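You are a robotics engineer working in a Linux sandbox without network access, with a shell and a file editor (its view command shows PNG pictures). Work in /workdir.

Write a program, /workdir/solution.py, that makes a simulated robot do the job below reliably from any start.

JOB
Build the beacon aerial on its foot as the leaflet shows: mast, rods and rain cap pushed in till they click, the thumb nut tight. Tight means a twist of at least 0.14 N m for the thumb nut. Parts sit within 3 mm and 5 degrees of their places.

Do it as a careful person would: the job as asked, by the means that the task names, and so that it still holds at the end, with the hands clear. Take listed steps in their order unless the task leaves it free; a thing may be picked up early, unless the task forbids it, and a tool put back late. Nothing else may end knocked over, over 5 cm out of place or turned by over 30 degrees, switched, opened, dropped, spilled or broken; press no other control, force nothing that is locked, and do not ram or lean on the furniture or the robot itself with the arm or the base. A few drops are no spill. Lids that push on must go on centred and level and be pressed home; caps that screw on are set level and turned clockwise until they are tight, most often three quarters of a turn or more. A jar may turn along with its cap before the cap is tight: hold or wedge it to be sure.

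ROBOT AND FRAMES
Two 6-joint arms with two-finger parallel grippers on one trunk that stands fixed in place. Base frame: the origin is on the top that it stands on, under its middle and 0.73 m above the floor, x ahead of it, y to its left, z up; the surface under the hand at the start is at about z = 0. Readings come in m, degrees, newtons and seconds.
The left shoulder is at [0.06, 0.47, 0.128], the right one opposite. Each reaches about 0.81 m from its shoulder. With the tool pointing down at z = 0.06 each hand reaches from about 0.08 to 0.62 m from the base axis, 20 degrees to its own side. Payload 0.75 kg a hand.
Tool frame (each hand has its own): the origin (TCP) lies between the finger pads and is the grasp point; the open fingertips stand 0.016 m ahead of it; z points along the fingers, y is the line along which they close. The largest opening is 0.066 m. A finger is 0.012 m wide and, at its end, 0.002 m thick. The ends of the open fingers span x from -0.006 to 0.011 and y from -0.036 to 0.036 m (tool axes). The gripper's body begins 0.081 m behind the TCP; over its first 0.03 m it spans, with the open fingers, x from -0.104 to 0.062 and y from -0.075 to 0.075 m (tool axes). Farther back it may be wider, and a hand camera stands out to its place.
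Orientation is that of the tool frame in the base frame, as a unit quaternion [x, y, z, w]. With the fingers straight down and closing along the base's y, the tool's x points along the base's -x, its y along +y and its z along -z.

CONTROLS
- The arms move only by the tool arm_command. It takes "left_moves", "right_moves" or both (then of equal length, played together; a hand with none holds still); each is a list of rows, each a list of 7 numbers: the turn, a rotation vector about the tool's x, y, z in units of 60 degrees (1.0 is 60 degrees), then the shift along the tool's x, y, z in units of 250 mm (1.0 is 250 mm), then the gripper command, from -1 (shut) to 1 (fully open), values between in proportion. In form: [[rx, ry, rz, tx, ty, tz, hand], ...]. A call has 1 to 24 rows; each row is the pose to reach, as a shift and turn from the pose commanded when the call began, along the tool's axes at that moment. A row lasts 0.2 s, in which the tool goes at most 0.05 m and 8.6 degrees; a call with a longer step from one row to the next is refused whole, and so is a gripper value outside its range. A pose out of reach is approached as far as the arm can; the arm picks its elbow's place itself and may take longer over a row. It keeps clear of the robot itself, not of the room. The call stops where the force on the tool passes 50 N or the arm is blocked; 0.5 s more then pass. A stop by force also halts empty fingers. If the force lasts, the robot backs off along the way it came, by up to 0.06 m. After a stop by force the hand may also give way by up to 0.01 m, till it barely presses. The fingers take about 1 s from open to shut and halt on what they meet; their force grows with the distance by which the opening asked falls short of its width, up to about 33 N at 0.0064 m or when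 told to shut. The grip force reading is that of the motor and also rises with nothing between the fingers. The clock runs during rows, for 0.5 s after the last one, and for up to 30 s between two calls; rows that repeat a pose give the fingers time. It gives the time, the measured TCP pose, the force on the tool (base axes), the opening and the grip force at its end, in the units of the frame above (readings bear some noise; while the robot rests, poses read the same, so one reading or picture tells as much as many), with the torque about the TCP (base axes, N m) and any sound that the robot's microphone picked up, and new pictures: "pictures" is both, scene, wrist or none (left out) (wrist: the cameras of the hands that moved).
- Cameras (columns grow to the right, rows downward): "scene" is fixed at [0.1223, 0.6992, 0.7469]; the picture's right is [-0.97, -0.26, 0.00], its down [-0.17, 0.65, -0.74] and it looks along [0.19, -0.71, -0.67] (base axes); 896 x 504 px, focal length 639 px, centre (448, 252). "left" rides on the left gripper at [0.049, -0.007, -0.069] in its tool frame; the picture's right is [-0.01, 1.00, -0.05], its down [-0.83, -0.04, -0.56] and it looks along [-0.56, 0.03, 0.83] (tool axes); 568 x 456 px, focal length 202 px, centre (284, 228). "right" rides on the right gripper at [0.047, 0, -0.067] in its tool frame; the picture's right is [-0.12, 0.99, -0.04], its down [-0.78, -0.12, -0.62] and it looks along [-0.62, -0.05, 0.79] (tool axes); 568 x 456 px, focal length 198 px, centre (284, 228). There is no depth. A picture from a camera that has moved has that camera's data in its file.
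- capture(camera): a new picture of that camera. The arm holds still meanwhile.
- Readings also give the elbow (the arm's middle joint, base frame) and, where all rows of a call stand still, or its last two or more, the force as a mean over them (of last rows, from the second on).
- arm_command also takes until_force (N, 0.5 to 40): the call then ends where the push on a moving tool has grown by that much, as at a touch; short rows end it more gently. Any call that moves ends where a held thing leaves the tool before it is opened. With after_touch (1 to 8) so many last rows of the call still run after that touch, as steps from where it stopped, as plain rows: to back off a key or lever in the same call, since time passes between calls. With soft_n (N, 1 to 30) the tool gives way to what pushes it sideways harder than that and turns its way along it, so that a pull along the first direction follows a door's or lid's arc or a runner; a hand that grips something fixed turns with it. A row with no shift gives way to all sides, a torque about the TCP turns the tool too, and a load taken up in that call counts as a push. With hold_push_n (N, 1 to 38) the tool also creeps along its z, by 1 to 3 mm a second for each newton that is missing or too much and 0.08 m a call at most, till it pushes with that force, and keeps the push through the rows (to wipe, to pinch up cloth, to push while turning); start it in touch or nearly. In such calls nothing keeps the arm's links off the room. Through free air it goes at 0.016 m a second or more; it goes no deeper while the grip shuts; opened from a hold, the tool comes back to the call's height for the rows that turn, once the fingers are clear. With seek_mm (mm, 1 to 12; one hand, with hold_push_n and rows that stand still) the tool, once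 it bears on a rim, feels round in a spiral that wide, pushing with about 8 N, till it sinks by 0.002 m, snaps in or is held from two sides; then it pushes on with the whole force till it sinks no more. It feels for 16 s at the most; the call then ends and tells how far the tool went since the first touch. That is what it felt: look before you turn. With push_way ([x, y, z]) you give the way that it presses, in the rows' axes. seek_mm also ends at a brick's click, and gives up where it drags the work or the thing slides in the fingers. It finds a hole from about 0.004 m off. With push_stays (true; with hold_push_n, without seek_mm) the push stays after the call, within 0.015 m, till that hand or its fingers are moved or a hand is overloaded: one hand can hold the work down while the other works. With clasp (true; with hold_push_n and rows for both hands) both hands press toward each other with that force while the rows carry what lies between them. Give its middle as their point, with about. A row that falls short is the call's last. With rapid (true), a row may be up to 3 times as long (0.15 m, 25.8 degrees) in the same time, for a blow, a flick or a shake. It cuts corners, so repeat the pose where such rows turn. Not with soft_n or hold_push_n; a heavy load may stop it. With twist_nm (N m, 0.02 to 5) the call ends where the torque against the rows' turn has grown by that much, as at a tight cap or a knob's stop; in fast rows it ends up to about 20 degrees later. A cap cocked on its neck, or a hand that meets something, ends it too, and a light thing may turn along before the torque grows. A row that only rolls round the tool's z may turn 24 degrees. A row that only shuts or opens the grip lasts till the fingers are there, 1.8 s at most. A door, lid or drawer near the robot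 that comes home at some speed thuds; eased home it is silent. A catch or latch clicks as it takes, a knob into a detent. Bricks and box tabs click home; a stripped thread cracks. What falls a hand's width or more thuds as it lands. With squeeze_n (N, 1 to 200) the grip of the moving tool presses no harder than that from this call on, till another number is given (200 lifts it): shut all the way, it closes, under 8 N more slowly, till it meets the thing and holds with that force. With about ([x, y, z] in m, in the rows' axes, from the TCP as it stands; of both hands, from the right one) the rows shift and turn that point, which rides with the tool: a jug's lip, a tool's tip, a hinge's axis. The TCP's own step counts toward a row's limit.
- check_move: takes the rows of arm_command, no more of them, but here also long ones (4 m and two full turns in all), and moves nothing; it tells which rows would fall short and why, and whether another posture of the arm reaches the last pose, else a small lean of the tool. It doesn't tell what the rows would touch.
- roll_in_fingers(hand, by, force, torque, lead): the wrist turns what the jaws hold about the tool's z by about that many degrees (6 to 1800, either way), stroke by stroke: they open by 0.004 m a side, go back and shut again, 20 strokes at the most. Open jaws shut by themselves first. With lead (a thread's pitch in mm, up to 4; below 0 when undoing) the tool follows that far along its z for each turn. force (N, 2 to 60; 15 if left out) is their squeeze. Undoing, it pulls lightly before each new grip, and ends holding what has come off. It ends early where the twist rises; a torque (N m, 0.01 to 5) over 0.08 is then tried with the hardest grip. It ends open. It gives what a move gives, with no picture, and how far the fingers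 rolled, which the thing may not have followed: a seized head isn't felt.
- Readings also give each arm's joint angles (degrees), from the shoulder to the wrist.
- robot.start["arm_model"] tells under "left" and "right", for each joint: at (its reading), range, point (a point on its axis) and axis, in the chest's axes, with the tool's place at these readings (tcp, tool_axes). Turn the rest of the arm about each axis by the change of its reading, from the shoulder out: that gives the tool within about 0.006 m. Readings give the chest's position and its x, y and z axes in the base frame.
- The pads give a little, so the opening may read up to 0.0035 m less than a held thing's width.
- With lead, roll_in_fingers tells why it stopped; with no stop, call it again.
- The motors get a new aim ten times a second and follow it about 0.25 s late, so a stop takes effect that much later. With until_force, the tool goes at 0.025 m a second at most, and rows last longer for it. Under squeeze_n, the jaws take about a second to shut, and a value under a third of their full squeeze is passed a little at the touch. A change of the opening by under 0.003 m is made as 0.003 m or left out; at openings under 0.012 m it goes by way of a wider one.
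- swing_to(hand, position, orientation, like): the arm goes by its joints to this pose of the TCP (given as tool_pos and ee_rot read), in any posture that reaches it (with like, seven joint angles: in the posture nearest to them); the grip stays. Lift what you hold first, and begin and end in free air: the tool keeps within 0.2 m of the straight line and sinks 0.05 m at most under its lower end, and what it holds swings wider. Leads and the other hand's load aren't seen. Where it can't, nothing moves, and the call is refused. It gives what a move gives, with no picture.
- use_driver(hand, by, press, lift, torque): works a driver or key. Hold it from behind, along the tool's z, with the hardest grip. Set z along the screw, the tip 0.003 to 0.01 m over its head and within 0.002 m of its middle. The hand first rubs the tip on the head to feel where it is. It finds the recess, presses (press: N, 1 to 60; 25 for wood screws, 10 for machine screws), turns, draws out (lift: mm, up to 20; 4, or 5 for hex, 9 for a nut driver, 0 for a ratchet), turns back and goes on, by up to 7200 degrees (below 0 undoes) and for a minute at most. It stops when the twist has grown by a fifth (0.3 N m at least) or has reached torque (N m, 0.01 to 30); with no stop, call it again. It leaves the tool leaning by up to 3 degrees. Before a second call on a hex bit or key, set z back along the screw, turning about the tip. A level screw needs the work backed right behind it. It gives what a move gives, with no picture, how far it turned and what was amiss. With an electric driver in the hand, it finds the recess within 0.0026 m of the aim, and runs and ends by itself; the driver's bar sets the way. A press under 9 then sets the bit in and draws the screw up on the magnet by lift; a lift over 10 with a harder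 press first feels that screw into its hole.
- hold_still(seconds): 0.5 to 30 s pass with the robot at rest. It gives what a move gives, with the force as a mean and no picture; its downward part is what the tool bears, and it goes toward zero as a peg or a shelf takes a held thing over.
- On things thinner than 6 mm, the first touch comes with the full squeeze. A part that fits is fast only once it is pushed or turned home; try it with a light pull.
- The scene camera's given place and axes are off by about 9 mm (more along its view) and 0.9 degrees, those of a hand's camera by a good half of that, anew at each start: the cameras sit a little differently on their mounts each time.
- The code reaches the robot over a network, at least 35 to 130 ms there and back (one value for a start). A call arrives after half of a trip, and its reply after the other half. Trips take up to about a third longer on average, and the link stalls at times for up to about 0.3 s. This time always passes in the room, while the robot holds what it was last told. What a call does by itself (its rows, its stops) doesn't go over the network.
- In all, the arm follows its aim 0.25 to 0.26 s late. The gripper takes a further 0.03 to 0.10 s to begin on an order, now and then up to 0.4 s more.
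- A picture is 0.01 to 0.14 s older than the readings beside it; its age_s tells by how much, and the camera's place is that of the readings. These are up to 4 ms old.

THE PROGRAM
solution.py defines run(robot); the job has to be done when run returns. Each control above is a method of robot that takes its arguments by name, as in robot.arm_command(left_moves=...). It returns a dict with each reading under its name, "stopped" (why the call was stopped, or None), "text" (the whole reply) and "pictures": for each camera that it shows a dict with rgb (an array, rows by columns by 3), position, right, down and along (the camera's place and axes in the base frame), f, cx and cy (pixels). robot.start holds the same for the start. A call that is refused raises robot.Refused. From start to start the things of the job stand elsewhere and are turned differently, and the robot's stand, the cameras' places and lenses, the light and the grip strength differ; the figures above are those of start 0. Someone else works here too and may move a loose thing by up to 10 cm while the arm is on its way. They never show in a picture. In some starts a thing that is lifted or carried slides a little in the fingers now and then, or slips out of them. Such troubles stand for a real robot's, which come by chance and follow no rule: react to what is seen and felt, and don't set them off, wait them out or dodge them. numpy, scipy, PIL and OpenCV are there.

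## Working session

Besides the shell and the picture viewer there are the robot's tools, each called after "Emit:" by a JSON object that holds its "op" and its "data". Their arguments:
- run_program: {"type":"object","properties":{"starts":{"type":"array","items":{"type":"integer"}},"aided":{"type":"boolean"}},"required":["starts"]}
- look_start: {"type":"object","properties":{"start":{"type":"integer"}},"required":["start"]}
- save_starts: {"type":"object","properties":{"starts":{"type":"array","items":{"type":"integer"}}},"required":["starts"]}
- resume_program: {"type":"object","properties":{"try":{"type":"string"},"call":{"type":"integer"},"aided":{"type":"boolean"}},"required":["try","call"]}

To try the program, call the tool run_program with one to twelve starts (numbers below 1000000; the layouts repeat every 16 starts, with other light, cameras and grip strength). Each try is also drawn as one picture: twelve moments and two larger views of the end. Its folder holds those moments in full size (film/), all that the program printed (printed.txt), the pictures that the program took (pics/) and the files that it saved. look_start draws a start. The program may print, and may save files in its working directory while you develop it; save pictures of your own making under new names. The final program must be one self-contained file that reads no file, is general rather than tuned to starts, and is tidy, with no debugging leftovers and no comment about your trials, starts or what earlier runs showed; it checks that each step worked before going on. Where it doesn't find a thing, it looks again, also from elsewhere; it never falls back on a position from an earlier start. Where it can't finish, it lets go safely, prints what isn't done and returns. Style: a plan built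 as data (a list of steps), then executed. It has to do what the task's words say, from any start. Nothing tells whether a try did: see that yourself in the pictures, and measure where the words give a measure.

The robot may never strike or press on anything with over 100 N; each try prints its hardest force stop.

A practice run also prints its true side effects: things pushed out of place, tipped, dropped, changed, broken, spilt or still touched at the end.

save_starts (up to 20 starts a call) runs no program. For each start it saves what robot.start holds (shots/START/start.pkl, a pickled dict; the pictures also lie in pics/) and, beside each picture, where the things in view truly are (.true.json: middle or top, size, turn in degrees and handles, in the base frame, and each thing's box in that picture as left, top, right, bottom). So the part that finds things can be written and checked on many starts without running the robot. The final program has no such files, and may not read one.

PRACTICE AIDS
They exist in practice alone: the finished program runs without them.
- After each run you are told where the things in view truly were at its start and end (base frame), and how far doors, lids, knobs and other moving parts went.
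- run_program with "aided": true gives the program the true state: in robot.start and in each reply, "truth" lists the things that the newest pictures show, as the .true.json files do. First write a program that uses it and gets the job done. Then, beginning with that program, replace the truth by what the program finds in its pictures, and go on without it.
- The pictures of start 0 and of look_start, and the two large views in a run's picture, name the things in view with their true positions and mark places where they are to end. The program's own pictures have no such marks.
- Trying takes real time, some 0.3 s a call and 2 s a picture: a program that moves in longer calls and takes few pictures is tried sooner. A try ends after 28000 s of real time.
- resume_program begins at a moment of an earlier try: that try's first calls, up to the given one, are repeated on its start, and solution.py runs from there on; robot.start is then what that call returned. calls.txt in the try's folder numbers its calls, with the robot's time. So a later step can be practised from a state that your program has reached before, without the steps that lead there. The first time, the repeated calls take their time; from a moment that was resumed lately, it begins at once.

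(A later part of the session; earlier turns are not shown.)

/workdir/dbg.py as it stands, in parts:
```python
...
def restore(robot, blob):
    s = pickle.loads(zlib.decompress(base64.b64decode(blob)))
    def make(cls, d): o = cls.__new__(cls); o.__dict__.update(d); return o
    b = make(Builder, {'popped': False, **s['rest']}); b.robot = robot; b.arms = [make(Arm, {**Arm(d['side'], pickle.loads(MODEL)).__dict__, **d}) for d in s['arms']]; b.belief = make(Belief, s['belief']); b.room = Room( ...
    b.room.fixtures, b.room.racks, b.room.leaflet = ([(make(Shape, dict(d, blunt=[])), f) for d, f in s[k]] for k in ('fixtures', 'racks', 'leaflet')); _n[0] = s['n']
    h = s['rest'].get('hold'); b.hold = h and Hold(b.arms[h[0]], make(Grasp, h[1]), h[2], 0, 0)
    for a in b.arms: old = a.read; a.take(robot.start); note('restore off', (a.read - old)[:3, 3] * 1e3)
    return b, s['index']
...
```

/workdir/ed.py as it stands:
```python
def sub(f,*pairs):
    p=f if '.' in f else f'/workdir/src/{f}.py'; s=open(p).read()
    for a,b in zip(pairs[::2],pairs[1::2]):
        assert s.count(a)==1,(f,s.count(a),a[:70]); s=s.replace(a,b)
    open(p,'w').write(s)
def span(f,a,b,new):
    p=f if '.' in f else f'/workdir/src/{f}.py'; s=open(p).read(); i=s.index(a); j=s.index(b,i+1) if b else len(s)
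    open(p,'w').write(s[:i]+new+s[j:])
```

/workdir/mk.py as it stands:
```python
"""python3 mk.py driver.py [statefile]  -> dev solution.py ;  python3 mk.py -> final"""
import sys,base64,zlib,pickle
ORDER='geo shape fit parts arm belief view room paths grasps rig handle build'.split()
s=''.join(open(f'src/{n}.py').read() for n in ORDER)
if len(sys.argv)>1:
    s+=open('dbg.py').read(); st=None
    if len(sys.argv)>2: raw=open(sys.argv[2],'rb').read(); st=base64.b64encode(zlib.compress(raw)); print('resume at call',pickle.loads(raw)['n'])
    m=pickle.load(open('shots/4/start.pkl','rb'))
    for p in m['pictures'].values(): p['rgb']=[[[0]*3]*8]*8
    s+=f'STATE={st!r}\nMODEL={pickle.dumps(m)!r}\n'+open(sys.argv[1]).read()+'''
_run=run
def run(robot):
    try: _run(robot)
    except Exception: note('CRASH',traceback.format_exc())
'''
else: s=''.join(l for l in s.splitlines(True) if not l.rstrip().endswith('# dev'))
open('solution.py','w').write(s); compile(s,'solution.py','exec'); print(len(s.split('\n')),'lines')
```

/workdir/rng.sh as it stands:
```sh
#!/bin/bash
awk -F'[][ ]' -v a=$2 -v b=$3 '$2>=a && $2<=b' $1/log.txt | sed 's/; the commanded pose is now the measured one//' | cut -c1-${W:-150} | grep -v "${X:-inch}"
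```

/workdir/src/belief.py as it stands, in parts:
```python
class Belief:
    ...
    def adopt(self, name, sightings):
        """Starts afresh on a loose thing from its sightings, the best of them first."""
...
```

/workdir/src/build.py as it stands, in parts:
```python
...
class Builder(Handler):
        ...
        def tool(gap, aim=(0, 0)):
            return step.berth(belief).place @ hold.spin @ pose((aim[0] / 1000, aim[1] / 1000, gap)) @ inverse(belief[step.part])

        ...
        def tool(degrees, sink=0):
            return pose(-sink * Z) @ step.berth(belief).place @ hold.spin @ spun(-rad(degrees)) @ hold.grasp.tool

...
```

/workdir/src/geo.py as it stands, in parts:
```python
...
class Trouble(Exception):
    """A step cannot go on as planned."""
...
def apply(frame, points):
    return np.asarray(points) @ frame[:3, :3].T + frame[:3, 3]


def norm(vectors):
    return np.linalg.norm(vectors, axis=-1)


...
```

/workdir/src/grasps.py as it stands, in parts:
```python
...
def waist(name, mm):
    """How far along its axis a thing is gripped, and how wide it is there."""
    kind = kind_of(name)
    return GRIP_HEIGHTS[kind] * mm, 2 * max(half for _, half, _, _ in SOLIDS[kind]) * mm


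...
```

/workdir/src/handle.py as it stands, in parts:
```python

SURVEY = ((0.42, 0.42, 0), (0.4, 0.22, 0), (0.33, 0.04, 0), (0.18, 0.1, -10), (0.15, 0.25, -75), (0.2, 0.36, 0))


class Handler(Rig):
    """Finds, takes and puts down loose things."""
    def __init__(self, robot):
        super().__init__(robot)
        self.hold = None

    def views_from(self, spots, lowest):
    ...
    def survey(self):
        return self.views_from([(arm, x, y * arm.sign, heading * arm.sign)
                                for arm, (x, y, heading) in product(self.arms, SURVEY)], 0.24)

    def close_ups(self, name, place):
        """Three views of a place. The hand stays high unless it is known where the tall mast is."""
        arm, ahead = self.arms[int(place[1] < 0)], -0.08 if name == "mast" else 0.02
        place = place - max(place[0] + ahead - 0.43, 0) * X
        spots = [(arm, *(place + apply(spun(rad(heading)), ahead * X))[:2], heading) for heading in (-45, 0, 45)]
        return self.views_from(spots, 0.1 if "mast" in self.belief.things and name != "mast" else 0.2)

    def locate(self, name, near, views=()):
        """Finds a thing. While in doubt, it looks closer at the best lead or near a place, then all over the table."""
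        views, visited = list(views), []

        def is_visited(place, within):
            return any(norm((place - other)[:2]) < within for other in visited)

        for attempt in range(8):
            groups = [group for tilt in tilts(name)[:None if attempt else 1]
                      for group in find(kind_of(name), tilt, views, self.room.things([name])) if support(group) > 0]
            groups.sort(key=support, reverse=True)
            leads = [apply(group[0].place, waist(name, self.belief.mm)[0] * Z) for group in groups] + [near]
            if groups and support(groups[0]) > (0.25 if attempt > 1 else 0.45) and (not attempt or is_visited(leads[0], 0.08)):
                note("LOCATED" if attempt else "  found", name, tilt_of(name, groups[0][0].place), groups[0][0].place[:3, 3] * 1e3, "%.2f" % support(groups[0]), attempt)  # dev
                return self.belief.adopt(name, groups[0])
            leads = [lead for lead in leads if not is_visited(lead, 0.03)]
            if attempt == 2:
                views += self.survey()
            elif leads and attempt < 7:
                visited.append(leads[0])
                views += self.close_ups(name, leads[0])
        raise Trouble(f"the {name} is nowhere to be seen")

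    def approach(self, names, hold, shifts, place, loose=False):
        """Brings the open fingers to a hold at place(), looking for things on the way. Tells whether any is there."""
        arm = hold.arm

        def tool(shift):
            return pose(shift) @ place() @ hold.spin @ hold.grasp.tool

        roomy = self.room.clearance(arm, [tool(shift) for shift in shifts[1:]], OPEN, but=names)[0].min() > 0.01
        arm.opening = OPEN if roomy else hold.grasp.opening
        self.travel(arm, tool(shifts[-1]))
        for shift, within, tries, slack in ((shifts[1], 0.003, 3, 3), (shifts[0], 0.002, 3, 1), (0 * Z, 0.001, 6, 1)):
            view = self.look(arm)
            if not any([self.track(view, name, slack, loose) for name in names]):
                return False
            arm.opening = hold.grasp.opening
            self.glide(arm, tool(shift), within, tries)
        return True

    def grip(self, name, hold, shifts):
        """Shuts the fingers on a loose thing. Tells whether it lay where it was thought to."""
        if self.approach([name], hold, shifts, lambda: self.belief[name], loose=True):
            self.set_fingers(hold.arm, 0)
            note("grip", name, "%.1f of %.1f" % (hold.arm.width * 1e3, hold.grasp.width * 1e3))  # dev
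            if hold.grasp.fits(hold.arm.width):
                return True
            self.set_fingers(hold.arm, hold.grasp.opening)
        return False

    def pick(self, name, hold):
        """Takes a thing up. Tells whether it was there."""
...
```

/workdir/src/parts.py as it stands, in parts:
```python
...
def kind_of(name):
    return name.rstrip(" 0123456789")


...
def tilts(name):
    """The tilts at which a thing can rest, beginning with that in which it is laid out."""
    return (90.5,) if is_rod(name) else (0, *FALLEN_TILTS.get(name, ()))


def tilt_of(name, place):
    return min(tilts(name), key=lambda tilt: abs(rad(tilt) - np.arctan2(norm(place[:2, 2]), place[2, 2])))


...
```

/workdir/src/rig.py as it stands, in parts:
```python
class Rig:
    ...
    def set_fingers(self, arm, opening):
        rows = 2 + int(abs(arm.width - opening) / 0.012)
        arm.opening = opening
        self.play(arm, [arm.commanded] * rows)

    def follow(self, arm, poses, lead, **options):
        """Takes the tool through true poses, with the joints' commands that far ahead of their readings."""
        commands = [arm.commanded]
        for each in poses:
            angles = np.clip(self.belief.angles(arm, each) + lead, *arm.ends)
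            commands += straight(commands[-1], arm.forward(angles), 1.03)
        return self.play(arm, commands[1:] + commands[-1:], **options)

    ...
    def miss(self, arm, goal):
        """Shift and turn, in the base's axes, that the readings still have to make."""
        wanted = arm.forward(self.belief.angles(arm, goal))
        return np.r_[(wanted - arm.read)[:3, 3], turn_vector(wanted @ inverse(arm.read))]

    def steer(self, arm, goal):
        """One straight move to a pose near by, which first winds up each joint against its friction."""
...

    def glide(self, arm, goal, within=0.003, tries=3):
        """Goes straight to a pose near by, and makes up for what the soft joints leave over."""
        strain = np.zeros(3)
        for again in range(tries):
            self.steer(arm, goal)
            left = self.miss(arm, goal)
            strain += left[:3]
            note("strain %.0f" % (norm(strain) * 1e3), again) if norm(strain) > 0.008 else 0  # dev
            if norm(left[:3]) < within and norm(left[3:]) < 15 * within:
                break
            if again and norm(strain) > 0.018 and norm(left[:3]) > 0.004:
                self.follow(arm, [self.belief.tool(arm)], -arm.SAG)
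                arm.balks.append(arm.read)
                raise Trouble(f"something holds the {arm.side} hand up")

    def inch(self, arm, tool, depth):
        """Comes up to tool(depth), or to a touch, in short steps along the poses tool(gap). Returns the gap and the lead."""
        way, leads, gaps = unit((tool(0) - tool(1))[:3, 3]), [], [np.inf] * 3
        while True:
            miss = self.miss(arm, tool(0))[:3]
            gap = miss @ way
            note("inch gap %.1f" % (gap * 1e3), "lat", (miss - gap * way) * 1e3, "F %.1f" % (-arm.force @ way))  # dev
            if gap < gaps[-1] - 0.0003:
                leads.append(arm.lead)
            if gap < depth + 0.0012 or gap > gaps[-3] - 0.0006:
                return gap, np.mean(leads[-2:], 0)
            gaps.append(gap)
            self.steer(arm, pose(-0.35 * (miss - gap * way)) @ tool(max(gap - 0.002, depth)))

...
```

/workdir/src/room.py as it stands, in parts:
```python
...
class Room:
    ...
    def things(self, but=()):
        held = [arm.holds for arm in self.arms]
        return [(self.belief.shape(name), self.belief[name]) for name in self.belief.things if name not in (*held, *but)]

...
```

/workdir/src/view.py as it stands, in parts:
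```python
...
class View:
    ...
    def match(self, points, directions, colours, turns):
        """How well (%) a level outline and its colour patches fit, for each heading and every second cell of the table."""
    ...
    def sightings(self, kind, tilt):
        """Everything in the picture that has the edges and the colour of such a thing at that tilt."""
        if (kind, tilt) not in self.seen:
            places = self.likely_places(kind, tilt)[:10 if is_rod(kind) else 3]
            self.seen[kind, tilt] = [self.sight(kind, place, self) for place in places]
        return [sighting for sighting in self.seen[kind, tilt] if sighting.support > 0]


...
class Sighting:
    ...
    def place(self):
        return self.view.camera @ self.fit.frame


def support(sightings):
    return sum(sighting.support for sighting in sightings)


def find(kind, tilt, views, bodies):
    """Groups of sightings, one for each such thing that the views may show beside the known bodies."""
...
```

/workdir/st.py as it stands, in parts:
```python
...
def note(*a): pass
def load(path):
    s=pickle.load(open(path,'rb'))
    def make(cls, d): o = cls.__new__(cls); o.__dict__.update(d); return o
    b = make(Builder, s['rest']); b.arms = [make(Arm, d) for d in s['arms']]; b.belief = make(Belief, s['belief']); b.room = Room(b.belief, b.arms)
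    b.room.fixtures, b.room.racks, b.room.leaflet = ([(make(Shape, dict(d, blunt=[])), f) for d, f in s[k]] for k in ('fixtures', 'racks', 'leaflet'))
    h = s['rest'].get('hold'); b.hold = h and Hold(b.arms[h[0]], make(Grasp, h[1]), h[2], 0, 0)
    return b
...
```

```bash
cd /workdir && ./rng.sh runs/046_start79 1341 1400 | cut -c1-130 | grep -v "TEXT\|CHECKP" | head -40; cat > mv.py <<'E'
import pickle,sys,numpy as np
np.set_printoptions(precision=1,suppress=True,linewidth=200)
for m in pickle.load(open(sys.argv[1]+'/moves.pkl','rb')):
    if int(sys.argv[2])<=m['n']<=int(sys.argv[3]): print(m['n'],m['side'],m['rows'],m['read'][:3,3]*1e3,m['read'][:3,2]*10,m['force'],np.rint(np.degrees(m['q'])),np.degrees(m['cmd']-m['q']))
E
python3 mv.py runs/046_start79 1346 1356; python3 mv.py runs/046_start79 1366 1372; cat src/arm.py
```

```text
[1341 2308s] LOCATED dipole rod 4 90.5 [ 140.4 -297.5    8. ] 1.16 2
[1341 2308s] PLAN dipole rod 4 right -1.6 None
[1343 2314s]   track dipole rod 4 ok 0.88/96 [ 0.3 -0.3  0.1] [-0.1 -1.5  0. ] s 0.933
[1346 2318s]   track dipole rod 4 ok 0.81/108 [-0.5  0.1  0. ] [-0.  -0.1 -0. ] s 0.933
[1348 2320s]   track dipole rod 4 ok 0.82/145 [-1.4 -0.1  0.1] [ 0.   0.6 -0. ] s 0.933
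[1353 2326s] TROUBLE the right arm stopped: stopped in row 2 (right hand): the force on the tool passed its limit at 52 N (the rea
[1355 2329s] PLAN dipole rod 4 right -2.0 None
[1358 2338s]   track dipole rod 4 ok 0.83/60 [-0.1 -0.9 -1.3] [ 0.   0.2 -0. ] s 0.933
[1360 2340s]   track dipole rod 4 ok 0.85/77 [-0.3  0.2 -0.3] [-0.1  0.5 -0. ] s 0.933
[1362 2342s]   track dipole rod 4 ok 0.86/81 [-0.5 -0.1 -0.3] [-0.   0.4 -0. ] s 0.932
[1367 2349s] strain 10 4
[1368 2350s] strain 11 5
[1369 2351s] TROUBLE the right arm stopped: stopped in row 1 (right hand): the force on the tool passed its limit at 66 N (the rea
[1371 2353s] PLAN dipole rod 4 right -3.6 None
[1374 2376s]   track dipole rod 4 ok 0.74/81 [ -0.1 -14.    0.8] [-3.  -0.  -0.1] s 0.932
[1376 2378s]   track dipole rod 4 ok 0.79/107 [-0.8 -0.2  0.9] [-0.   1.2  0. ] s 0.932
[1378 2380s]   track dipole rod 4 ok 0.80/137 [-1.6  0.1  0. ] [0.1 1.  0. ] s 0.932
[1382 2385s] strain 9 3
[1383 2387s] strain 11 4
[1384 2388s] strain 13 5
[1385 2390s] grip dipole rod 4 10.7 of 11.9
[1387 2392s]   track dipole rod 4 ok 0.82/120 [1.1 0.1 0.3] [ 0.1 -1.4  0. ] s 0.932
[1390 2402s]   track dipole rod 4 ok 0.80/117 [0.2 0.1 0.1] [-0.1 -0.3 -0. ] s 0.932
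[1390 2402s]   track feed hub ok 0.66/138 [-0.2  1.3  1.4] [ 0.4  0.9 -0.4] s 0.932
[1392 2404s]   track dipole rod 4 ok 0.79/116 [ 0. -0. -0.] [-0. -0. -0.] s 0.932
[1392 2404s]   track feed hub ok 0.75/138 [0.1 0.5 0.3] [0.4 0.3 0.1] s 0.932
[1394 2406s]   track dipole rod 4 ok 0.81/119 [-0.1 -0.  -0. ] [-0.  0.  0.] s 0.932
[1394 2406s]   track feed hub ok 0.64/141 [ 0.1 -0.  -0.3] [ 0.2  0.2 -0.1] s 0.933
[1400 2414s] push gap 10.5 lat [-0.2  0.2  0.6] rot [ 0.5 -0.4 -0. ] F 5.0 of 0 [ 3.2  3.8 -2. ]
1346 right 1 [ 167.6 -283.2   44.5] [-3.  -0.  -9.5] [2.1 2.4 0.1] [ 48.  -7. 138.  15.  61.  26.] [-0.4 -1.1  0.2 -0.1 -0.2 -0.3]
1347 right 4 [ 168.5 -284.8   22.9] [-3.  -0.1 -9.5] [ 1.5 -0.3  1.7] [ 48.  -3. 139.  15.  57.  24.] [-0.  -0.2  0.1  0.2 -0.1 -0.1]
1348 right 1 [ 168.5 -284.8   22.9] [-3.  -0.1 -9.5] [0.2 0.2 2.1] [ 48.  -3. 139.  15.  57.  24.] [-0.  -0.2  0.1  0.2 -0.1 -0.1]
1349 right 3 [ 168.9 -284.2   18.5] [-3.  -0.1 -9.5] [-2.9 -6.6 21. ] [ 48.  -2. 139.  15.  56.  24.] [ 0.   0.1  0.3  0.4 -0.6  0.4]
1350 right 3 [ 169.  -284.2   18.5] [-3.  -0.1 -9.5] [ 0.4 -4.8 27.8] [ 48.  -2. 139.  15.  56.  23.] [ 0.2  0.3  0.4  0.5 -1.1  1.2]
1351 right 3 [ 169.  -284.2   18.4] [-3.  -0.1 -9.5] [-2.4 -8.5 37.7] [ 48.  -2. 139.  15.  56.  24.] [ 0.4  0.7  0.5  0.5 -1.5  1.8]
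1352 right 3 [ 169.  -284.2   18.3] [-3.  -0.1 -9.5] [ -0.1 -11.1  47.7] [ 48.  -2. 139.  15.  56.  24.] [ 0.5  1.   0.6  0.6 -1.9  2.3]
1353 right 3 [ 169.  -284.1   18.6] [-3.  -0.1 -9.5] [-1.3  0.9  7.6] [ 48.  -2. 139.  15.  56.  24.] [ 0.7  1.4  0.7  0.7 -2.4  2.8]
1354 left 2 [268.1 511.8 249.9] [  0.1  -0.5 -10. ] [0.1 0.5 1.1] [ 14. -28. 112.  -3.  95.  15.] [ 1.  -0.4 -0.5 -0.2 -0.1  1.2]
1355 right 3 [ 168.9 -283.7   18.8] [-3.  -0.1 -9.5] [ 0.3 -0.3 -0.1] [ 48.  -2. 139.  15.  56.  24.] [-0.   0.   0.  -0.1  0.   0.1]
1366 right 3 [ 162.1 -285.    20.2] [-3.   0.  -9.6] [-4.9 -3.9 34.2] [  49.   -4.  141.   16.   55. -155.] [-0.5  1.5  0.5 -0.3 -1.1 -1.6]
1367 right 3 [ 162.2 -285.    20.2] [-3.   0.  -9.5] [-5.4 -3.4 40. ] [  49.   -4.  141.   16.   55. -155.] [-0.4  1.8  0.6 -0.6 -1.3 -1.9]
1368 right 3 [ 162.  -285.1   20. ] [-3.   0.  -9.6] [-5.6 -4.9 49.1] [  49.   -4.  141.   16.   55. -155.] [-0.2  2.2  0.6 -0.7 -1.4 -2.1]
1369 right 4 [ 164.7 -294.7   19.9] [-3.  -0.3 -9.5] [ -0.9 -21.9  44.5] [  48.   -4.  141.   14.   57. -156.] [ 0.8  2.1  0.6  1.3 -2.8 -1.1]
1370 left 2 [268.1 511.8 249.9] [  0.1  -0.5 -10. ] [0.2 0.8 0.5] [ 14. -28. 112.  -3.  95.  15.] [ 1.  -0.4 -0.5 -0.2 -0.1  1.2]
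1371 right 3 [ 163.8 -290.2   20.3] [-3.  -0.1 -9.6] [ 1.3 -3.8  5.4] [  48.   -4.  141.   15.   56. -155.] [-0.4  0.1  0.  -1.   0.7 -1.2]


def box_points(low, high, gap):
    counts = np.ceil((np.subtract(high, low)) / gap).astype(int) + 1
    grid = np.stack(np.meshgrid(*map(np.linspace, low, high, counts)), -1).reshape(-1, 3)
    return grid[((grid == low) | (grid == high)).any(1)] / 1000


HAND_BOXES = (((-46, -75, -100), (22, 75, -78)), ((-32, -38, -160), (32, 38, -100)), ((-25, -32, -225), (25, 32, -160)),
              ((-120, -28, -145), (-40, 28, -92)))
HAND_POINTS = np.vstack([box_points(low, high, 19) for low, high in HAND_BOXES])
CAMERA_POINTS = box_points((-11, -11, -22), (11, 11, 0), 11)
FINGER_SECTIONS = ((16, -0.6, 9.2, 0, 1.6), (8, -3.5, 10.8, 0.8, 5), (0, -6.5, 12.4, 1.6, 9), (-14, -12, 15, 3, 15),
                   (-30, -18, 18, 5, 28), (-46, -24, 20, 6, 32), (-64, -30, 20, 8, 32))
FINGER_POINTS = [(x, out, z) for z, back, front, inner, outer in FINGER_SECTIONS
                 for x in (back, (back + front) / 2, front) for out in (inner, outer)]
OPEN = 0.066
STALL_LAG = 0.05


class Arm:
    """Kinematics of one arm, and what was last read from it and asked of it."""

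    ELBOW_BEND = np.arctan(0.2)
    SAG = rad([0, 0.8, 0.2, 0, 0, 0])
    STIFFNESS = np.array([55, 265, 230, 70, 130, 50])
    EASY = rad([[-140, -80, 28, -100, 15, -168], [140, 66, 170, 100, 121, 168]])

    def __init__(self, side, start):
        model = start["arm_model"][side]
        chain = np.vstack([np.array(model["point"])[[1, 3, 5]], model["tcp"]])
        self.side, self.sign = side, 1 if side == "left" else -1
        self.shoulder = chain[0] + start["chest position"]
        self.lengths, self.ends = norm(np.diff(chain, axis=0)), rad(np.delete(model["range"], 2, 0) + [1, -1]).T
        self.take(start)
        self.commanded, self.opening, self.holds, self.balks = self.read, OPEN, None, []
        self.friction, self.wound = rad([0.15, 0.55, 0.25, 0.15, 0.15, 0.15]), np.zeros(6)
        self.mount = inverse(self.read) @ Picture(start["pictures"][side]).stated

    def take(self, reply):
        side, mirror = self.side, -self.sign
        self.read = pose(reply[f"{side}_tool_pos"], Rotation.from_quat(reply[f"{side}_ee_rot"]).as_matrix())
        self.angles = rad(np.delete(reply[f"{side}_joint angles"], 2)) * [mirror, 1, 1, mirror, 1, mirror]
        self.width, self.torque = reply[f"{side}_width"], np.array(reply[f"{side}_torque"])
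        self.force = np.array(reply[f"{side}_wrist_force"])  # dev

    def order(self, tool):
        """Notes a command, and how far it winds each joint up against its friction."""
        self.wound = np.clip(self.wound + self.solve(tool) - self.solve(self.commanded), -self.friction, self.friction)
        self.commanded = pose(tool[:3, 3], turn(turn_vector(tool)))

    @property
    def lead(self):
        """How far each joint's command is ahead of its reading."""
        return wrap(self.solve(self.commanded) - self.solve(self.read))

    def balks_near(self, tools):
        """How often the arm has been stopped near any of the poses."""
        return sum(any(norm((tool - balk)[:3, 3]) < 0.04 and np.trace(tool[:3, :3].T @ balk[:3, :3]) > 2.7 for tool in tools)
                   for balk in self.balks)

    def chain(self, angles):
        """The tool's pose, and a point and the axis of each joint."""
        upper, fore, hand = self.lengths
        waist = turn(Z * angles[0])
        elbow = self.shoulder + waist @ turn(Y * (angles[1] + self.ELBOW_BEND))[:, 2] * upper
        forearm = waist @ turn(Y * (angles[1] + angles[2])) @ turn(Z * angles[3])
        wrist = elbow + forearm[:, 2] * fore
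        tool = forearm @ turn(Y * angles[4]) @ turn(Z * angles[5])
        points = np.array([self.shoulder, self.shoulder, elbow, wrist, wrist, wrist])
        axes = np.array([Z, waist[:, 1], waist[:, 1], forearm[:, 2], forearm[:, 1], tool[:, 2]])
        return pose(wrist + tool[:, 2] * hand, tool), points, axes

    def forward(self, angles):
        return self.chain(angles)[0]

    def rates(self, angles):
        """Shift and turn of the tool, in its own axes, for each joint."""
        tool, points, axes = self.chain(angles)
        return np.hstack([np.cross(axes, tool[:3, 3] - points) @ tool[:3, :3], axes @ tool[:3, :3]]).T

    def give(self, tool, way):
        """How far the tool gives way for each newton with which it pushes that way."""
        levers = self.rates(self.solve(tool))[:3].T @ (way @ tool[:3, :3])
        return levers ** 2 @ (1 / self.STIFFNESS)

    def solve(self, tool):
        """Joint angles for a pose; a pose out of reach gives the stretched arm."""
        upper, fore, hand = self.lengths
        wrist = tool[:3, 3] - tool[:3, 2] * hand - self.shoulder
        reach = np.clip(norm(wrist), 0.05, upper + fore - 1e-6)
        waist = np.arctan2(wrist[1], wrist[0])
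        lift = np.arctan2(norm(wrist[:2]), wrist[2]) - np.arccos((upper ** 2 + reach ** 2 - fore ** 2) / (2 * upper * reach))
        bend = np.arccos((reach ** 2 - upper ** 2 - fore ** 2) / (2 * upper * fore))
        rest = (turn(Z * waist) @ turn(Y * (lift + bend))).T @ tool[:3, :3]
        return np.array([waist, lift - self.ELBOW_BEND, bend + self.ELBOW_BEND, np.arctan2(rest[1, 2], rest[0, 2]),
                         np.arccos(np.clip(rest[2, 2], -1, 1)), np.arctan2(rest[2, 1], -rest[2, 0])])

    def ease(self, angles):
        """Degrees left to the nearest joint limit, or till the hand's bracket meets the forearm."""
        bracket = max(rad(140) - abs(angles[5]), rad(98) - angles[4])
        return np.degrees(min((angles - self.EASY[0]).min(), (self.EASY[1] - angles).min(), bracket))

    def raised(self, tool, height):
        """The pose lifted to that height, and drawn toward the shoulder if the arm would have to stretch."""
        tool = pose(Z * max(height - tool[2, 3], 0)) @ tool
        wrist = tool[:3, 3] - tool[:3, 2] * self.lengths[2] - self.shoulder
        excess = norm(wrist[:2]) - np.sqrt(max((0.99 * self.lengths[:2].sum()) ** 2 - wrist[2] ** 2, 0.01))
        return pose(-max(excess, 0) * unit(wrist * [1, 1, 0])) @ tool

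    def body(self, tool, opening):
        """Points on the hand and forearm, each with the room it needs around it."""
        _, joints, _ = self.chain(self.solve(tool))
        fingers = [Fingers(opening).corners(FINGER_POINTS, side) for side in (1, -1)]
        groups = [(apply(tool, np.vstack(fingers)), 0.0), (apply(tool, HAND_POINTS), 0.009),
                  (apply(tool @ self.mount, CAMERA_POINTS), 0.005), (np.linspace(joints[2], joints[3], 12), 0.04)]
        return np.vstack([points for points, _ in groups]), np.concatenate([np.full(len(p), r) for p, r in groups])
```

```bash
cd /workdir && python3 - <<'E'
import pickle,glob,re,numpy as np
np.set_printoptions(precision=1,suppress=True,linewidth=200)
F=[]
for d in sorted(glob.glob('runs/03[457]_*')+glob.glob('runs/04[26]_*')):
    L=open(d+'/log.txt').read(); push={int(m) for m in re.findall(r'\[(\d+) \d+s\] (?:push|wring|stroke|inch|TRY)',L)}
    for m in pickle.load(open(d+'/moves.pkl','rb')):
        if not push&{m['n']-1,m['n'],m['n']+1}:
            f=np.linalg.norm(m['force']); F.append(f)
            if f>20: print(d[5:],m['n'],m['rows'],m['read'][:3,3]*1e3,m['force'],m['holds'])
print(len(F),np.percentile(F,[50,90,99,99.9]))
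E
```

```text
035_start37 207 3 [200.   26.7   6.8] [-1.5 -6.  19.2] None
035_start37 208 3 [200.2  27.4   7. ] [ -3.  -13.7  30.7] None
035_start37 209 3 [200.3  27.8   7.1] [ -4.  -19.3  44.9] None
035_start37 249 3 [223.3  -2.3   9.1] [ -2.7 -11.   23.2] None
035_start37 250 3 [223.6  -1.9   9.1] [ -4.9 -21.8  30.5] None
035_start37 293 3 [208.2 -11.7   7.9] [-1.9 -5.1 21.4] None
035_start37 294 3 [208.1 -11.7   7.9] [ -3.6 -10.9  28.4] None
035_start37 295 3 [208.1 -11.7   7.9] [ -8.  -21.2  37.7] None
035_start37 338 3 [181.8   8.6   6.6] [ -3.1 -11.8  31.6] None
035_start37 339 3 [181.6   8.8   6.6] [ -5.  -18.   45.1] None
035_start37 382 3 [201.   42.2   9.5] [-3.4 -7.7 23.2] None
035_start37 383 3 [201.1  42.4   9.5] [ -6.  -21.   30.4] None
035_start37 384 3 [201.3  42.3   9.4] [ -9.3 -28.1  39.2] None
042_start71 964 3 [ 237.4 -283.9   31.6] [ 1.3  0.1 20.3] None
042_start71 965 3 [ 237.3 -283.8   31.5] [ 1.6 -1.4 27.7] None
042_start71 966 3 [ 237.2 -283.7   31.5] [ 1.  -0.2 26.5] None
046_start77 1076 3 [286.4   5.3 231.9] [ 0.   0.3 24. ] rain cap
046_start77 1077 3 [286.4   5.1 231.9] [ 0.  -0.8 27.4] rain cap
046_start77 1078 1 [286.3   5.1 231.9] [-0.3 -1.7 27.3] rain cap
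046_start77 1079 1 [286.3   5.1 231.9] [-0.4 -1.7 27.7] rain cap
046_start77 1080 3 [284.5   4.  231.8] [ 2.6  8.1 23.2] rain cap
046_start77 1092 3 [283.7   5.  231.6] [-2.8 -1.1 38.1] rain cap
046_start77 1093 3 [283.6   5.  231.5] [-3.1  0.6 42.4] rain cap
046_start77 1094 1 [283.6   5.  231.5] [-3.6  0.2 41.4] rain cap
046_start77 1095 1 [283.6   5.  231.5] [-4.1  1.  40.9] rain cap
046_start77 1096 3 [283.2   5.6 230.9] [-4.   1.6 45.3] rain cap
046_start77 1149 1 [295.3  -0.4 219.3] [-3.6  6.7 20.3] rain cap
046_start77 1151 3 [295.9  -2.4 219. ] [-2.6  5.1 23.6] rain cap
046_start77 1233 3 [296.   -3.1 219.7] [-0.7  0.7 22.4] rain cap
046_start77 1234 3 [296.1  -3.2 219.6] [-1.6 -0.9 23.2] rain cap
046_start77 1235 1 [296.1  -3.2 219.6] [-0.4  0.3 22.5] rain cap
046_start77 1236 1 [296.1  -3.2 219.6] [-1.1 -0.5 23.2] rain cap
046_start77 1237 3 [296.1  -3.4 219.6] [-1.   1.5 29.7] rain cap
046_start79 826 3 [110.7 -66.9  19.4] [ -1.1 -14.3  17.4] None
046_start79 829 3 [110.8 -66.7  19.3] [ 3.6 -9.8 21.8] None
046_start79 830 3 [110.8 -66.7  19.3] [ 4.9 -5.7 22.2] None
046_start79 1349 3 [ 168.9 -284.2   18.5] [-2.9 -6.6 21. ] None
046_start79 1350 3 [ 169.  -284.2   18.5] [ 0.4 -4.8 27.8] None
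046_start79 1351 3 [ 169.  -284.2   18.4] [-2.4 -8.5 37.7] None
046_start79 1352 3 [ 169.  -284.2   18.3] [ -0.1 -11.1  47.7] None
046_start79 1364 3 [ 161.9 -285.    20.3] [-1.6 -2.8 23. ] None
046_start79 1365 3 [ 162.  -284.9   20.2] [-3.3 -3.9 32.5] None
046_start79 1366 3 [ 162.1 -285.    20.2] [-4.9 -3.9 34.2] None
046_start79 1367 3 [ 162.2 -285.    20.2] [-5.4 -3.4 40. ] None
046_start79 1368 3 [ 162.  -285.1   20. ] [-5.6 -4.9 49.1] None
046_start79 1369 4 [ 164.7 -294.7   19.9] [ -0.9 -21.9  44.5] None
046_start79 1383 3 [ 173.6 -293.3   18.3] [ 2.6  2.9 24.8] None
046_start79 1384 3 [ 173.6 -293.3   18.3] [ 4.7  3.6 27.7] None
046_start79 1385 4 [ 173.  -294.4   18.2] [-0.1 -1.  31.7] None
046_start80 611 3 [175.5 206.   11. ] [-1.3  9.2 23.1] None
046_start80 612 3 [175.5 206.   11. ] [ 1.2  6.8 22.5] None
046_start80 613 5 [171.9 207.2  10.8] [-1.  12.9 29.2] None
046_start81 519 4 [384.4 171.6  38.6] [-7.8  5.9 18.7] None
046_start81 520 3 [384.5 171.2  38.2] [-9.5  7.8 29.6] None
046_start81 887 3 [ 237.1 -425.6   16.1] [-5.3 -0.6 22.4] None
16191 [ 2.9  7.2 10.4 34.6]
```

```bash
cd /workdir && python3 - <<'E'
from ed import *
sub('arm','''        self.width, self.torque = reply[f"{side}_width"], np.array(reply[f"{side}_torque"])
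        self.force = np.array(reply[f"{side}_wrist_force"])  # dev
''','''        self.width = reply[f"{side}_width"]
        self.force, self.torque = np.array(reply[f"{side}_wrist_force"]), np.array(reply[f"{side}_torque"])
''')
span('rig','    def glide(','    def inch(','''    def glide(self, arm, goal, within=0.003, tries=3):
        """Goes straight to a pose near by, and makes up for what the soft joints leave over. It eases off at a touch."""
        strain = np.zeros(3)
        for again in range(tries):
            self.steer(arm, goal)
            left = self.miss(arm, goal)
            strain, far = strain + left[:3], norm(left[:3]) > 0.004
            note("strain %.0f" % (norm(strain) * 1e3), again, arm.force) if norm(strain) > 0.008 or norm(arm.force) > 20 else 0  # dev
            if norm(arm.force) > 20 or again and far and norm(strain) > 0.018:
                self.follow(arm, [self.belief.tool(arm)], -arm.SAG)
                if not far:
                    break
                arm.balks.append(arm.read)
                raise Trouble(f"something holds the {arm.side} hand up")
            if norm(left[:3]) < within and norm(left[3:]) < 15 * within:
                break

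''')
E
./rng.sh runs/046_start79 395 470 | cut -c1-130 | grep -v "CHECKP\|track" | head -60; ./rng.sh runs/046_start77 545 560 | W=250 cut -c1-250
```

```text
[405 719s] push gap 8.1 lat [-0.1 -0.2  0.4] rot [-0.  -0.1 -0. ] F 0.3 of 0 [ 0.1 -0.3 -1.1]
[406 720s] push gap 2.1 lat [0.3 0.4 0.7] rot [ 0.2 -0.   0. ] F 0.3 of 0 [ 0.  -0.4 -1. ]
[407 721s] push gap 0.8 lat [0.3 0.4 0.4] rot [-0.1 -0.3 -0.1] F 3.9 of 0 [ 1.8 -3.9 -2.5]
[408 722s] push gap 0.8 lat [0.3 0.4 0.5] rot [-0.1 -0.3  0.1] F 8.1 of 0 [ 5.1 -6.6 -3.9]
[409 723s] push gap 0.6 lat [0.3 0.4 0.5] rot [-0.4 -0.3  0.1] F 10.7 of 3 [ 6.9 -8.5 -3.9]
[410 724s] push gap 0.5 lat [0.4 0.4 0.5] rot [-0.4 -0.4  0.1] F 10.7 of 6 [ 7.4 -7.8 -2.5]
[411 725s] push gap 0.0 lat [0.5 0.6 0.5] rot [-0.3 -0.6 -0.2] F 11.3 of 9 [ 8.3 -7.7 -2.6]
[412 726s] push gap -0.3 lat [0.4 0.5 0.6] rot [-0.3 -0.5  0.1] F 14.9 of 12 [11.1 -9.9 -0.9]
[413 727s] push gap -2.5 lat [ 0.2  0.2 -0.1] rot [ 0.2 -0.1  0.1] F 12.7 of 15 [10.3 -7.4 -1.1]
[414 728s] push gap -4.2 lat [ 0.2  0.3 -0.2] rot [ 0.3 -0.2  0.3] F 16.9 of 14 [ 12.3 -11.6  -1.1]
[415 729s] push gap -4.8 lat [ 0.2  0.3 -0.1] rot [ 0.2 -0.3  0.2] F 17.3 of 13 [ 12.8 -11.7  -0.7]
[416 730s] push gap -6.5 lat [0.3 0.3 0.1] rot [ 0.4 -0.2  0.2] F 14.4 of 16 [11.6 -8.6 -2.5]
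[417 732s] TRY reflector rod 4 (0, 0) gap -6.5 False
[420 736s] RESULT reflector rod 4 [ 0.5 -0.   0.4] [-0.2  1.4 -0. ]
[420 736s] PRESS reflector rod 4 left
[433 752s] push gap 2.6 lat [ 0.1  0.1 -3.5] rot [ 0.4  0.1 -0. ] F 6.3 of 0 [ 2.8 -6.5  1.5]
[434 753s] push gap 2.3 lat [ 0.1  0.1 -4.9] rot [0.4 0.1 0.2] F 11.0 of 3 [ 6.5 -9.4  1.9]
[435 754s] push gap 2.0 lat [ 0.2  0.2 -5.6] rot [ 0.3 -0.   0.1] F 16.0 of 6 [ 10.  -13.1   4. ]
[436 755s] push gap 1.6 lat [ 0.   0.  -6.5] rot [ 0.3 -0.   0.1] F 16.5 of 9 [ 10.6 -13.2   3.1]
[437 756s] push gap 1.3 lat [-0.   0.  -6.7] rot [ 0.4 -0.   0.1] F 23.5 of 12 [ 15.5 -18.2   6. ]
[438 757s] push gap 0.3 lat [-0.1 -0.1 -6.7] rot [ 0.5 -0.1  0.1] F 21.0 of 15 [ 14.3 -15.7   2.9]
[439 758s] push gap 0.1 lat [-0.2 -0.2 -6.7] rot [ 0.5 -0.1  0.1] F 21.9 of 14 [ 14.7 -16.7   3.8]
[440 759s] push gap -1.1 lat [-0.1 -0.1 -7.4] rot [0.6 0.1 0.2] F 23.4 of 17 [ 16.9 -16.4   7.9]
[441 760s] push gap -2.7 lat [-0.2 -0.3 -8.4] rot [ 0.9  0.1 -0. ] F 24.5 of 17 [ 17.  -18.    6.4]
[442 761s] push gap -5.3 lat [-0.3 -0.3 -9.3] rot [0.9 0.3 0.2] F 24.6 of 16 [ 16.4 -18.8   5.6]
[443 762s] push gap -6.7 lat [-0.3 -0.3 -9.8] rot [1.1 0.3 0.1] F 25.4 of 14 [ 16.7 -19.8   4.3]
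[447 768s] RESULT reflector rod 4 [ 0.2 -0.1  2.7] [ 0.5  1.6 -0. ]
[447 768s] TROUBLE the reflector rod 4 is not home
[449 771s] PRESS reflector rod 4 left
[462 788s] push gap 5.0 lat [0.2 0.2 1.1] rot [-0.1 -0.1  0. ] F 2.6 of 0 [ 1.1 -2.7 -0.9]
[463 789s] push gap 4.5 lat [-0.4 -0.5  1.2] rot [-0.2 -0.1  0.2] F 2.3 of 3 [ 2.2 -1.   0.2]
[464 790s] push gap 4.0 lat [-0.4 -0.5  1.2] rot [-0.1  0.   0.4] F 4.0 of 6 [ 3.8 -1.6 -0.5]
[465 791s] push gap 3.3 lat [-0.4 -0.5  1.2] rot [-0.1  0.   0.4] F 13.3 of 9 [ 9.7 -9.1 -1.7]
[466 792s] push gap 3.3 lat [-0.3 -0.4  1.1] rot [-0.1 -0.1  0.2] F 13.3 of 9 [10.3 -8.4 -0.4]
[467 793s] push gap 3.0 lat [-0.2 -0.2  1.3] rot [-0.1 -0.1  0.2] F 11.5 of 12 [ 9.5 -6.6  0.7]
[468 794s] TEXT ['heard: snap']
[468 794s] push gap 1.7 lat [-0.2 -0.2  1.2] rot [-0.3 -0.3  0.2] F 16.4 of 15 [13.3 -9.7 -4.5]
[545 933s] PLAN thumb nut left -2.8 [100. -25.   0.]
[545 933s] route right 25 spare -6
[550 953s]   track thumb nut ok 0.79/55 [ 2.7  6.7 -3.5] [ 1.1 -0.9  0. ] s 0.952
[552 955s]   track thumb nut ok 0.70/66 [ 1.4  0.2 -0.4] [ 0.6 -0.3  0. ] s 0.952
[554 958s]   track thumb nut ok 0.73/83 [ 1.6  0.1 -0.3] [-0.  -0.6  0. ] s 0.953
[555 958s] TEXT ["left hand out of reach, approached as far as the arm can: row 1 (row 1: the arm would meet the robot's body; short by 0.01 m and 0.0
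[555 958s] TROUBLE the left arm stopped: it could not reach
[555 958s] CHECKPOINT 755
[557 961s] PLAN thumb nut right -2.0 [116.8  70.2  12.4]
```

```bash
cd /workdir && cat > tl.py <<'E'
# true tilt/place of each LOCATED thing
import re,sys,glob,pickle,os
for d in sys.argv[1:]:
    for l in open(d+'/log.txt'):
        m=re.match(r'\[(\d+) .*?\] LOCATED (.*?) ([\d.]+) \[',l)
        if m and int(m[1])>55:
            for n in range(int(m[1]),int(m[1])+9):
                if os.path.exists(f'{d}/v{n:04d}.pkl'):
                    if 'rod' not in m[2]: print(d[5:],l.strip(),[(t.get('tilt'),t['centre']) for t in pickle.load(open(f'{d}/v{n:04d}.pkl','rb'))['truth'] if m[2] in t['name'] and 'block' not in t['name']])
                    break
E
python3 tl.py runs/046_* runs/042_*
```

```text
046_start75 [57 164s] LOCATED thumb nut 0 [ 221.1 -183.5   -8.1] 1.67 2 [(0, [0.215, -0.181, 0.007])]
046_start75 [411 724s] LOCATED mast 90 [ 469.  -185.3   13.1] 0.69 1 [(90, [0.534, -0.17, 0.01])]
046_start75 [578 976s] LOCATED thumb nut 0 [  95.4 -116.2  -11.9] 0.65 1 [(0, [0.093, -0.112, 0.007])]
046_start77 [326 593s] LOCATED mast 90 [ 275.6 -175.5   12.7] 0.75 1 [(90, [0.307, -0.111, 0.003])]
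046_start77 [332 606s] LOCATED mast 90 [ 274.3 -174.8   13.9] 0.94 1 [(90, [0.307, -0.111, 0.003])]
046_start77 [517 877s] LOCATED thumb nut 180 [130.6 -30.3   7.2] 1.10 1 []
046_start77 [1038 1799s] LOCATED rain cap 0 [475.6 -84.9 -13.8] 0.74 3 [(180, [0.467, -0.075, 0.007])]
046_start77 [1196 2038s] LOCATED rain cap 0 [392.5 449.9 -14.2] 0.87 3 [(180, [0.389, 0.448, 0.007])]
046_start79 [93 220s] LOCATED reflector hub 90 [218.  221.6  24. ] 0.61 2 [(90, [0.226, 0.23, 0.023])]
046_start79 [512 891s] LOCATED mast 90 [350.2 -14.   15.4] 0.79 2 [(96, [0.371, 0.05, 0.012])]
046_start79 [666 1130s] LOCATED feed hub 90 [524.3  93.9  22.5] 0.64 3 [(90, [0.51, 0.087, 0.023])]
046_start79 [818 1382s] LOCATED thumb nut 180 [ 94.8 -59.5  10. ] 1.79 2 []
046_start79 [1499 2557s] LOCATED rain cap 180 [111.4 210.1  31.4] 0.43 3 [(180, [0.11, 0.211, 0.014])]
046_start80 [444 695s] LOCATED feed hub 180 [154.1 178.7  35.5] 0.64 1 [(180, [0.155, 0.178, 0.015])]
046_start80 [582 905s] LOCATED thumb nut 180 [236.   93.7   4.2] 1.47 1 [(180, [0.236, 0.093, 0.007])]
046_start80 [1079 1758s] LOCATED rain cap 180 [ 101.9 -156.4   33.6] 1.20 3 [(180, [0.102, -0.157, 0.015])]
046_start81 [429 661s] LOCATED feed hub 0 [ 507.2 -319.6   -0.4] 0.81 2 [(0, [0.515, -0.321, 0.014])]
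046_start81 [513 779s] LOCATED thumb nut 90 [405.2 184.   16. ] 0.49 2 [(0, [0.442, -0.099, 0.006])]
046_start81 [532 818s] LOCATED thumb nut 90 [408.8 179.5  15.6] 0.49 1 [(0, [0.442, -0.099, 0.006])]
046_start81 [540 836s] LOCATED thumb nut 90 [408.7 180.   14.3] 0.48 1 [(0, [0.442, -0.099, 0.006])]
046_start81 [554 867s] LOCATED thumb nut 52 [436.6 278.1   5.2] 0.36 2 [(0, [0.442, -0.099, 0.006])]
046_start81 [593 943s] LOCATED thumb nut 0 [434.1 -95.6  -6.6] 1.25 3 [(0, [0.442, -0.099, 0.006])]
046_start81 [940 1526s] LOCATED rain cap 0 [145.8 -28.6  -1.5] 2.18 3 [(0, [0.154, -0.026, 0.014])]
046_start81 [979 1606s] LOCATED rain cap 0 [212.9 -54.3  -1.5] 2.05 3 [(0, [0.22, -0.052, 0.014])]
042_start259 [360 611s] LOCATED mast 90 [ 293.7 -153.5   23. ] 0.67 4 [(70, [0.248, -0.1, 0.026])]
042_start259 [486 809s] LOCATED feed hub 90 [409.6 -37.4  25.3] 0.73 3 [(90, [0.416, -0.024, 0.017])]
042_start259 [612 1002s] LOCATED thumb nut 0 [117.  223.9 -12.4] 1.27 1 [(0, [0.113, 0.222, 0.001])]
042_start259 [1216 1955s] LOCATED rain cap 180 [350.9 148.6  31.5] 0.49 3 [(180, [0.347, 0.148, 0.008])]
042_start70 [271 446s] LOCATED mast 90 [ 309.6 -224.4   27.8] 0.81 1 [(69, [0.364, -0.182, 0.027])]
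042_start70 [442 694s] LOCATED thumb nut 0 [257.1  72.8 -10.5] 1.15 1 []
042_start70 [1121 1931s] LOCATED rain cap 0 [137.3 227.6   3. ] 1.28 3 [(0, [0.135, 0.227, 0.007])]
042_start71 [393 662s] LOCATED mast 90 [ 390.  -187.    12.1] 0.67 1 [(85, [0.374, -0.256, 0.016])]
042_start71 [517 867s] LOCATED feed hub 180 [ 499.9 -343.9   31.6] 0.52 3 [(180, [0.5, -0.345, 0.015])]
042_start72 [434 720s] LOCATED feed hub 90 [199.4  90.5  26.6] 0.88 3 [(90, [0.189, 0.107, 0.015])]
042_start72 [549 904s] LOCATED thumb nut 0 [  19.1 -258.9  -11.1] 0.62 1 [(0, [0.018, -0.255, -0.002])]
042_start72 [957 1559s] LOCATED rain cap 180 [330.5 -77.5  32.8] 0.56 3 [(180, [0.329, -0.074, 0.006])]
042_start73 [372 627s] LOCATED mast 0 [ 448.6 -259.     2. ] 0.91 1 [(0, [0.454, -0.256, 0.068])]
042_start73 [454 745s] LOCATED feed hub 180 [248.8 -63.7  27.6] 0.86 1 []
```

```bash
cd /workdir && python3 - <<'E'
from ed import *
span('handle','    def locate(self','    def approach(','''    def credit(self, sightings):
        """The support for a find, less some for each time that the fingers found nothing there."""
        return support(sightings) - 0.2 * sum(norm((sightings[0].place - place)[:2, 3]) < 0.015 for place in self.blanks)

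    def locate(self, name, near, views=()):
        """Finds a thing. While in doubt, it looks closer at the best lead or near a place, then all over the table."""
        views, visited = list(views), []

        def is_visited(place, within):
            return any(norm((place - other)[:2]) < within for other in visited)

        for attempt, enough in enumerate(ENOUGH_CREDIT):
            groups = [group for tilt in tilts(name)[:None if attempt else 1]
                      for group in find(kind_of(name), tilt, views, self.room.things([name])) if support(group) > 0]
            groups.sort(key=self.credit, reverse=True)
            leads = [apply(group[0].place, waist(name, self.belief.mm)[0] * Z) for group in groups] + [near]
            if groups and self.credit(groups[0]) > enough and (not attempt or is_visited(leads[0], 0.08)):
                note("LOCATED" if attempt else "  found", name, tilt_of(name, groups[0][0].place), groups[0][0].place[:3, 3] * 1e3, "%.2f" % support(groups[0]), attempt)  # dev
                return self.belief.adopt(name, groups[0])
            leads = [lead for lead in leads if not is_visited(lead, 0.03)]
            if attempt == 2:
                views += self.survey()
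            elif leads and attempt < len(ENOUGH_CREDIT) - 1:
                visited.append(leads[0])
                views += self.close_ups(name, leads[0])
        raise Trouble(f"the {name} is nowhere to be seen")

''')
sub('handle','''(0.2, 0.36, 0))
''','''(0.2, 0.36, 0))
# What a find needs at each stage of a search.
ENOUGH_CREDIT = (0.45, 0.6, 0.7, 0.25, 0.25, 0.25, 0.25, 0.25)
''','        self.hold = None\n','        self.hold, self.blanks = None, []\n',
'''            self.set_fingers(hold.arm, hold.grasp.opening)
        return False
''','''            self.set_fingers(hold.arm, hold.grasp.opening)
        self.blanks.append(self.belief[name])
        return False
''')
sub('dbg.py',"{'popped': False, ","{'popped': False, 'blanks': [], ")
E
python3 mk.py d10.py; cp -r src old/src_047
```

```text
2118 lines
```

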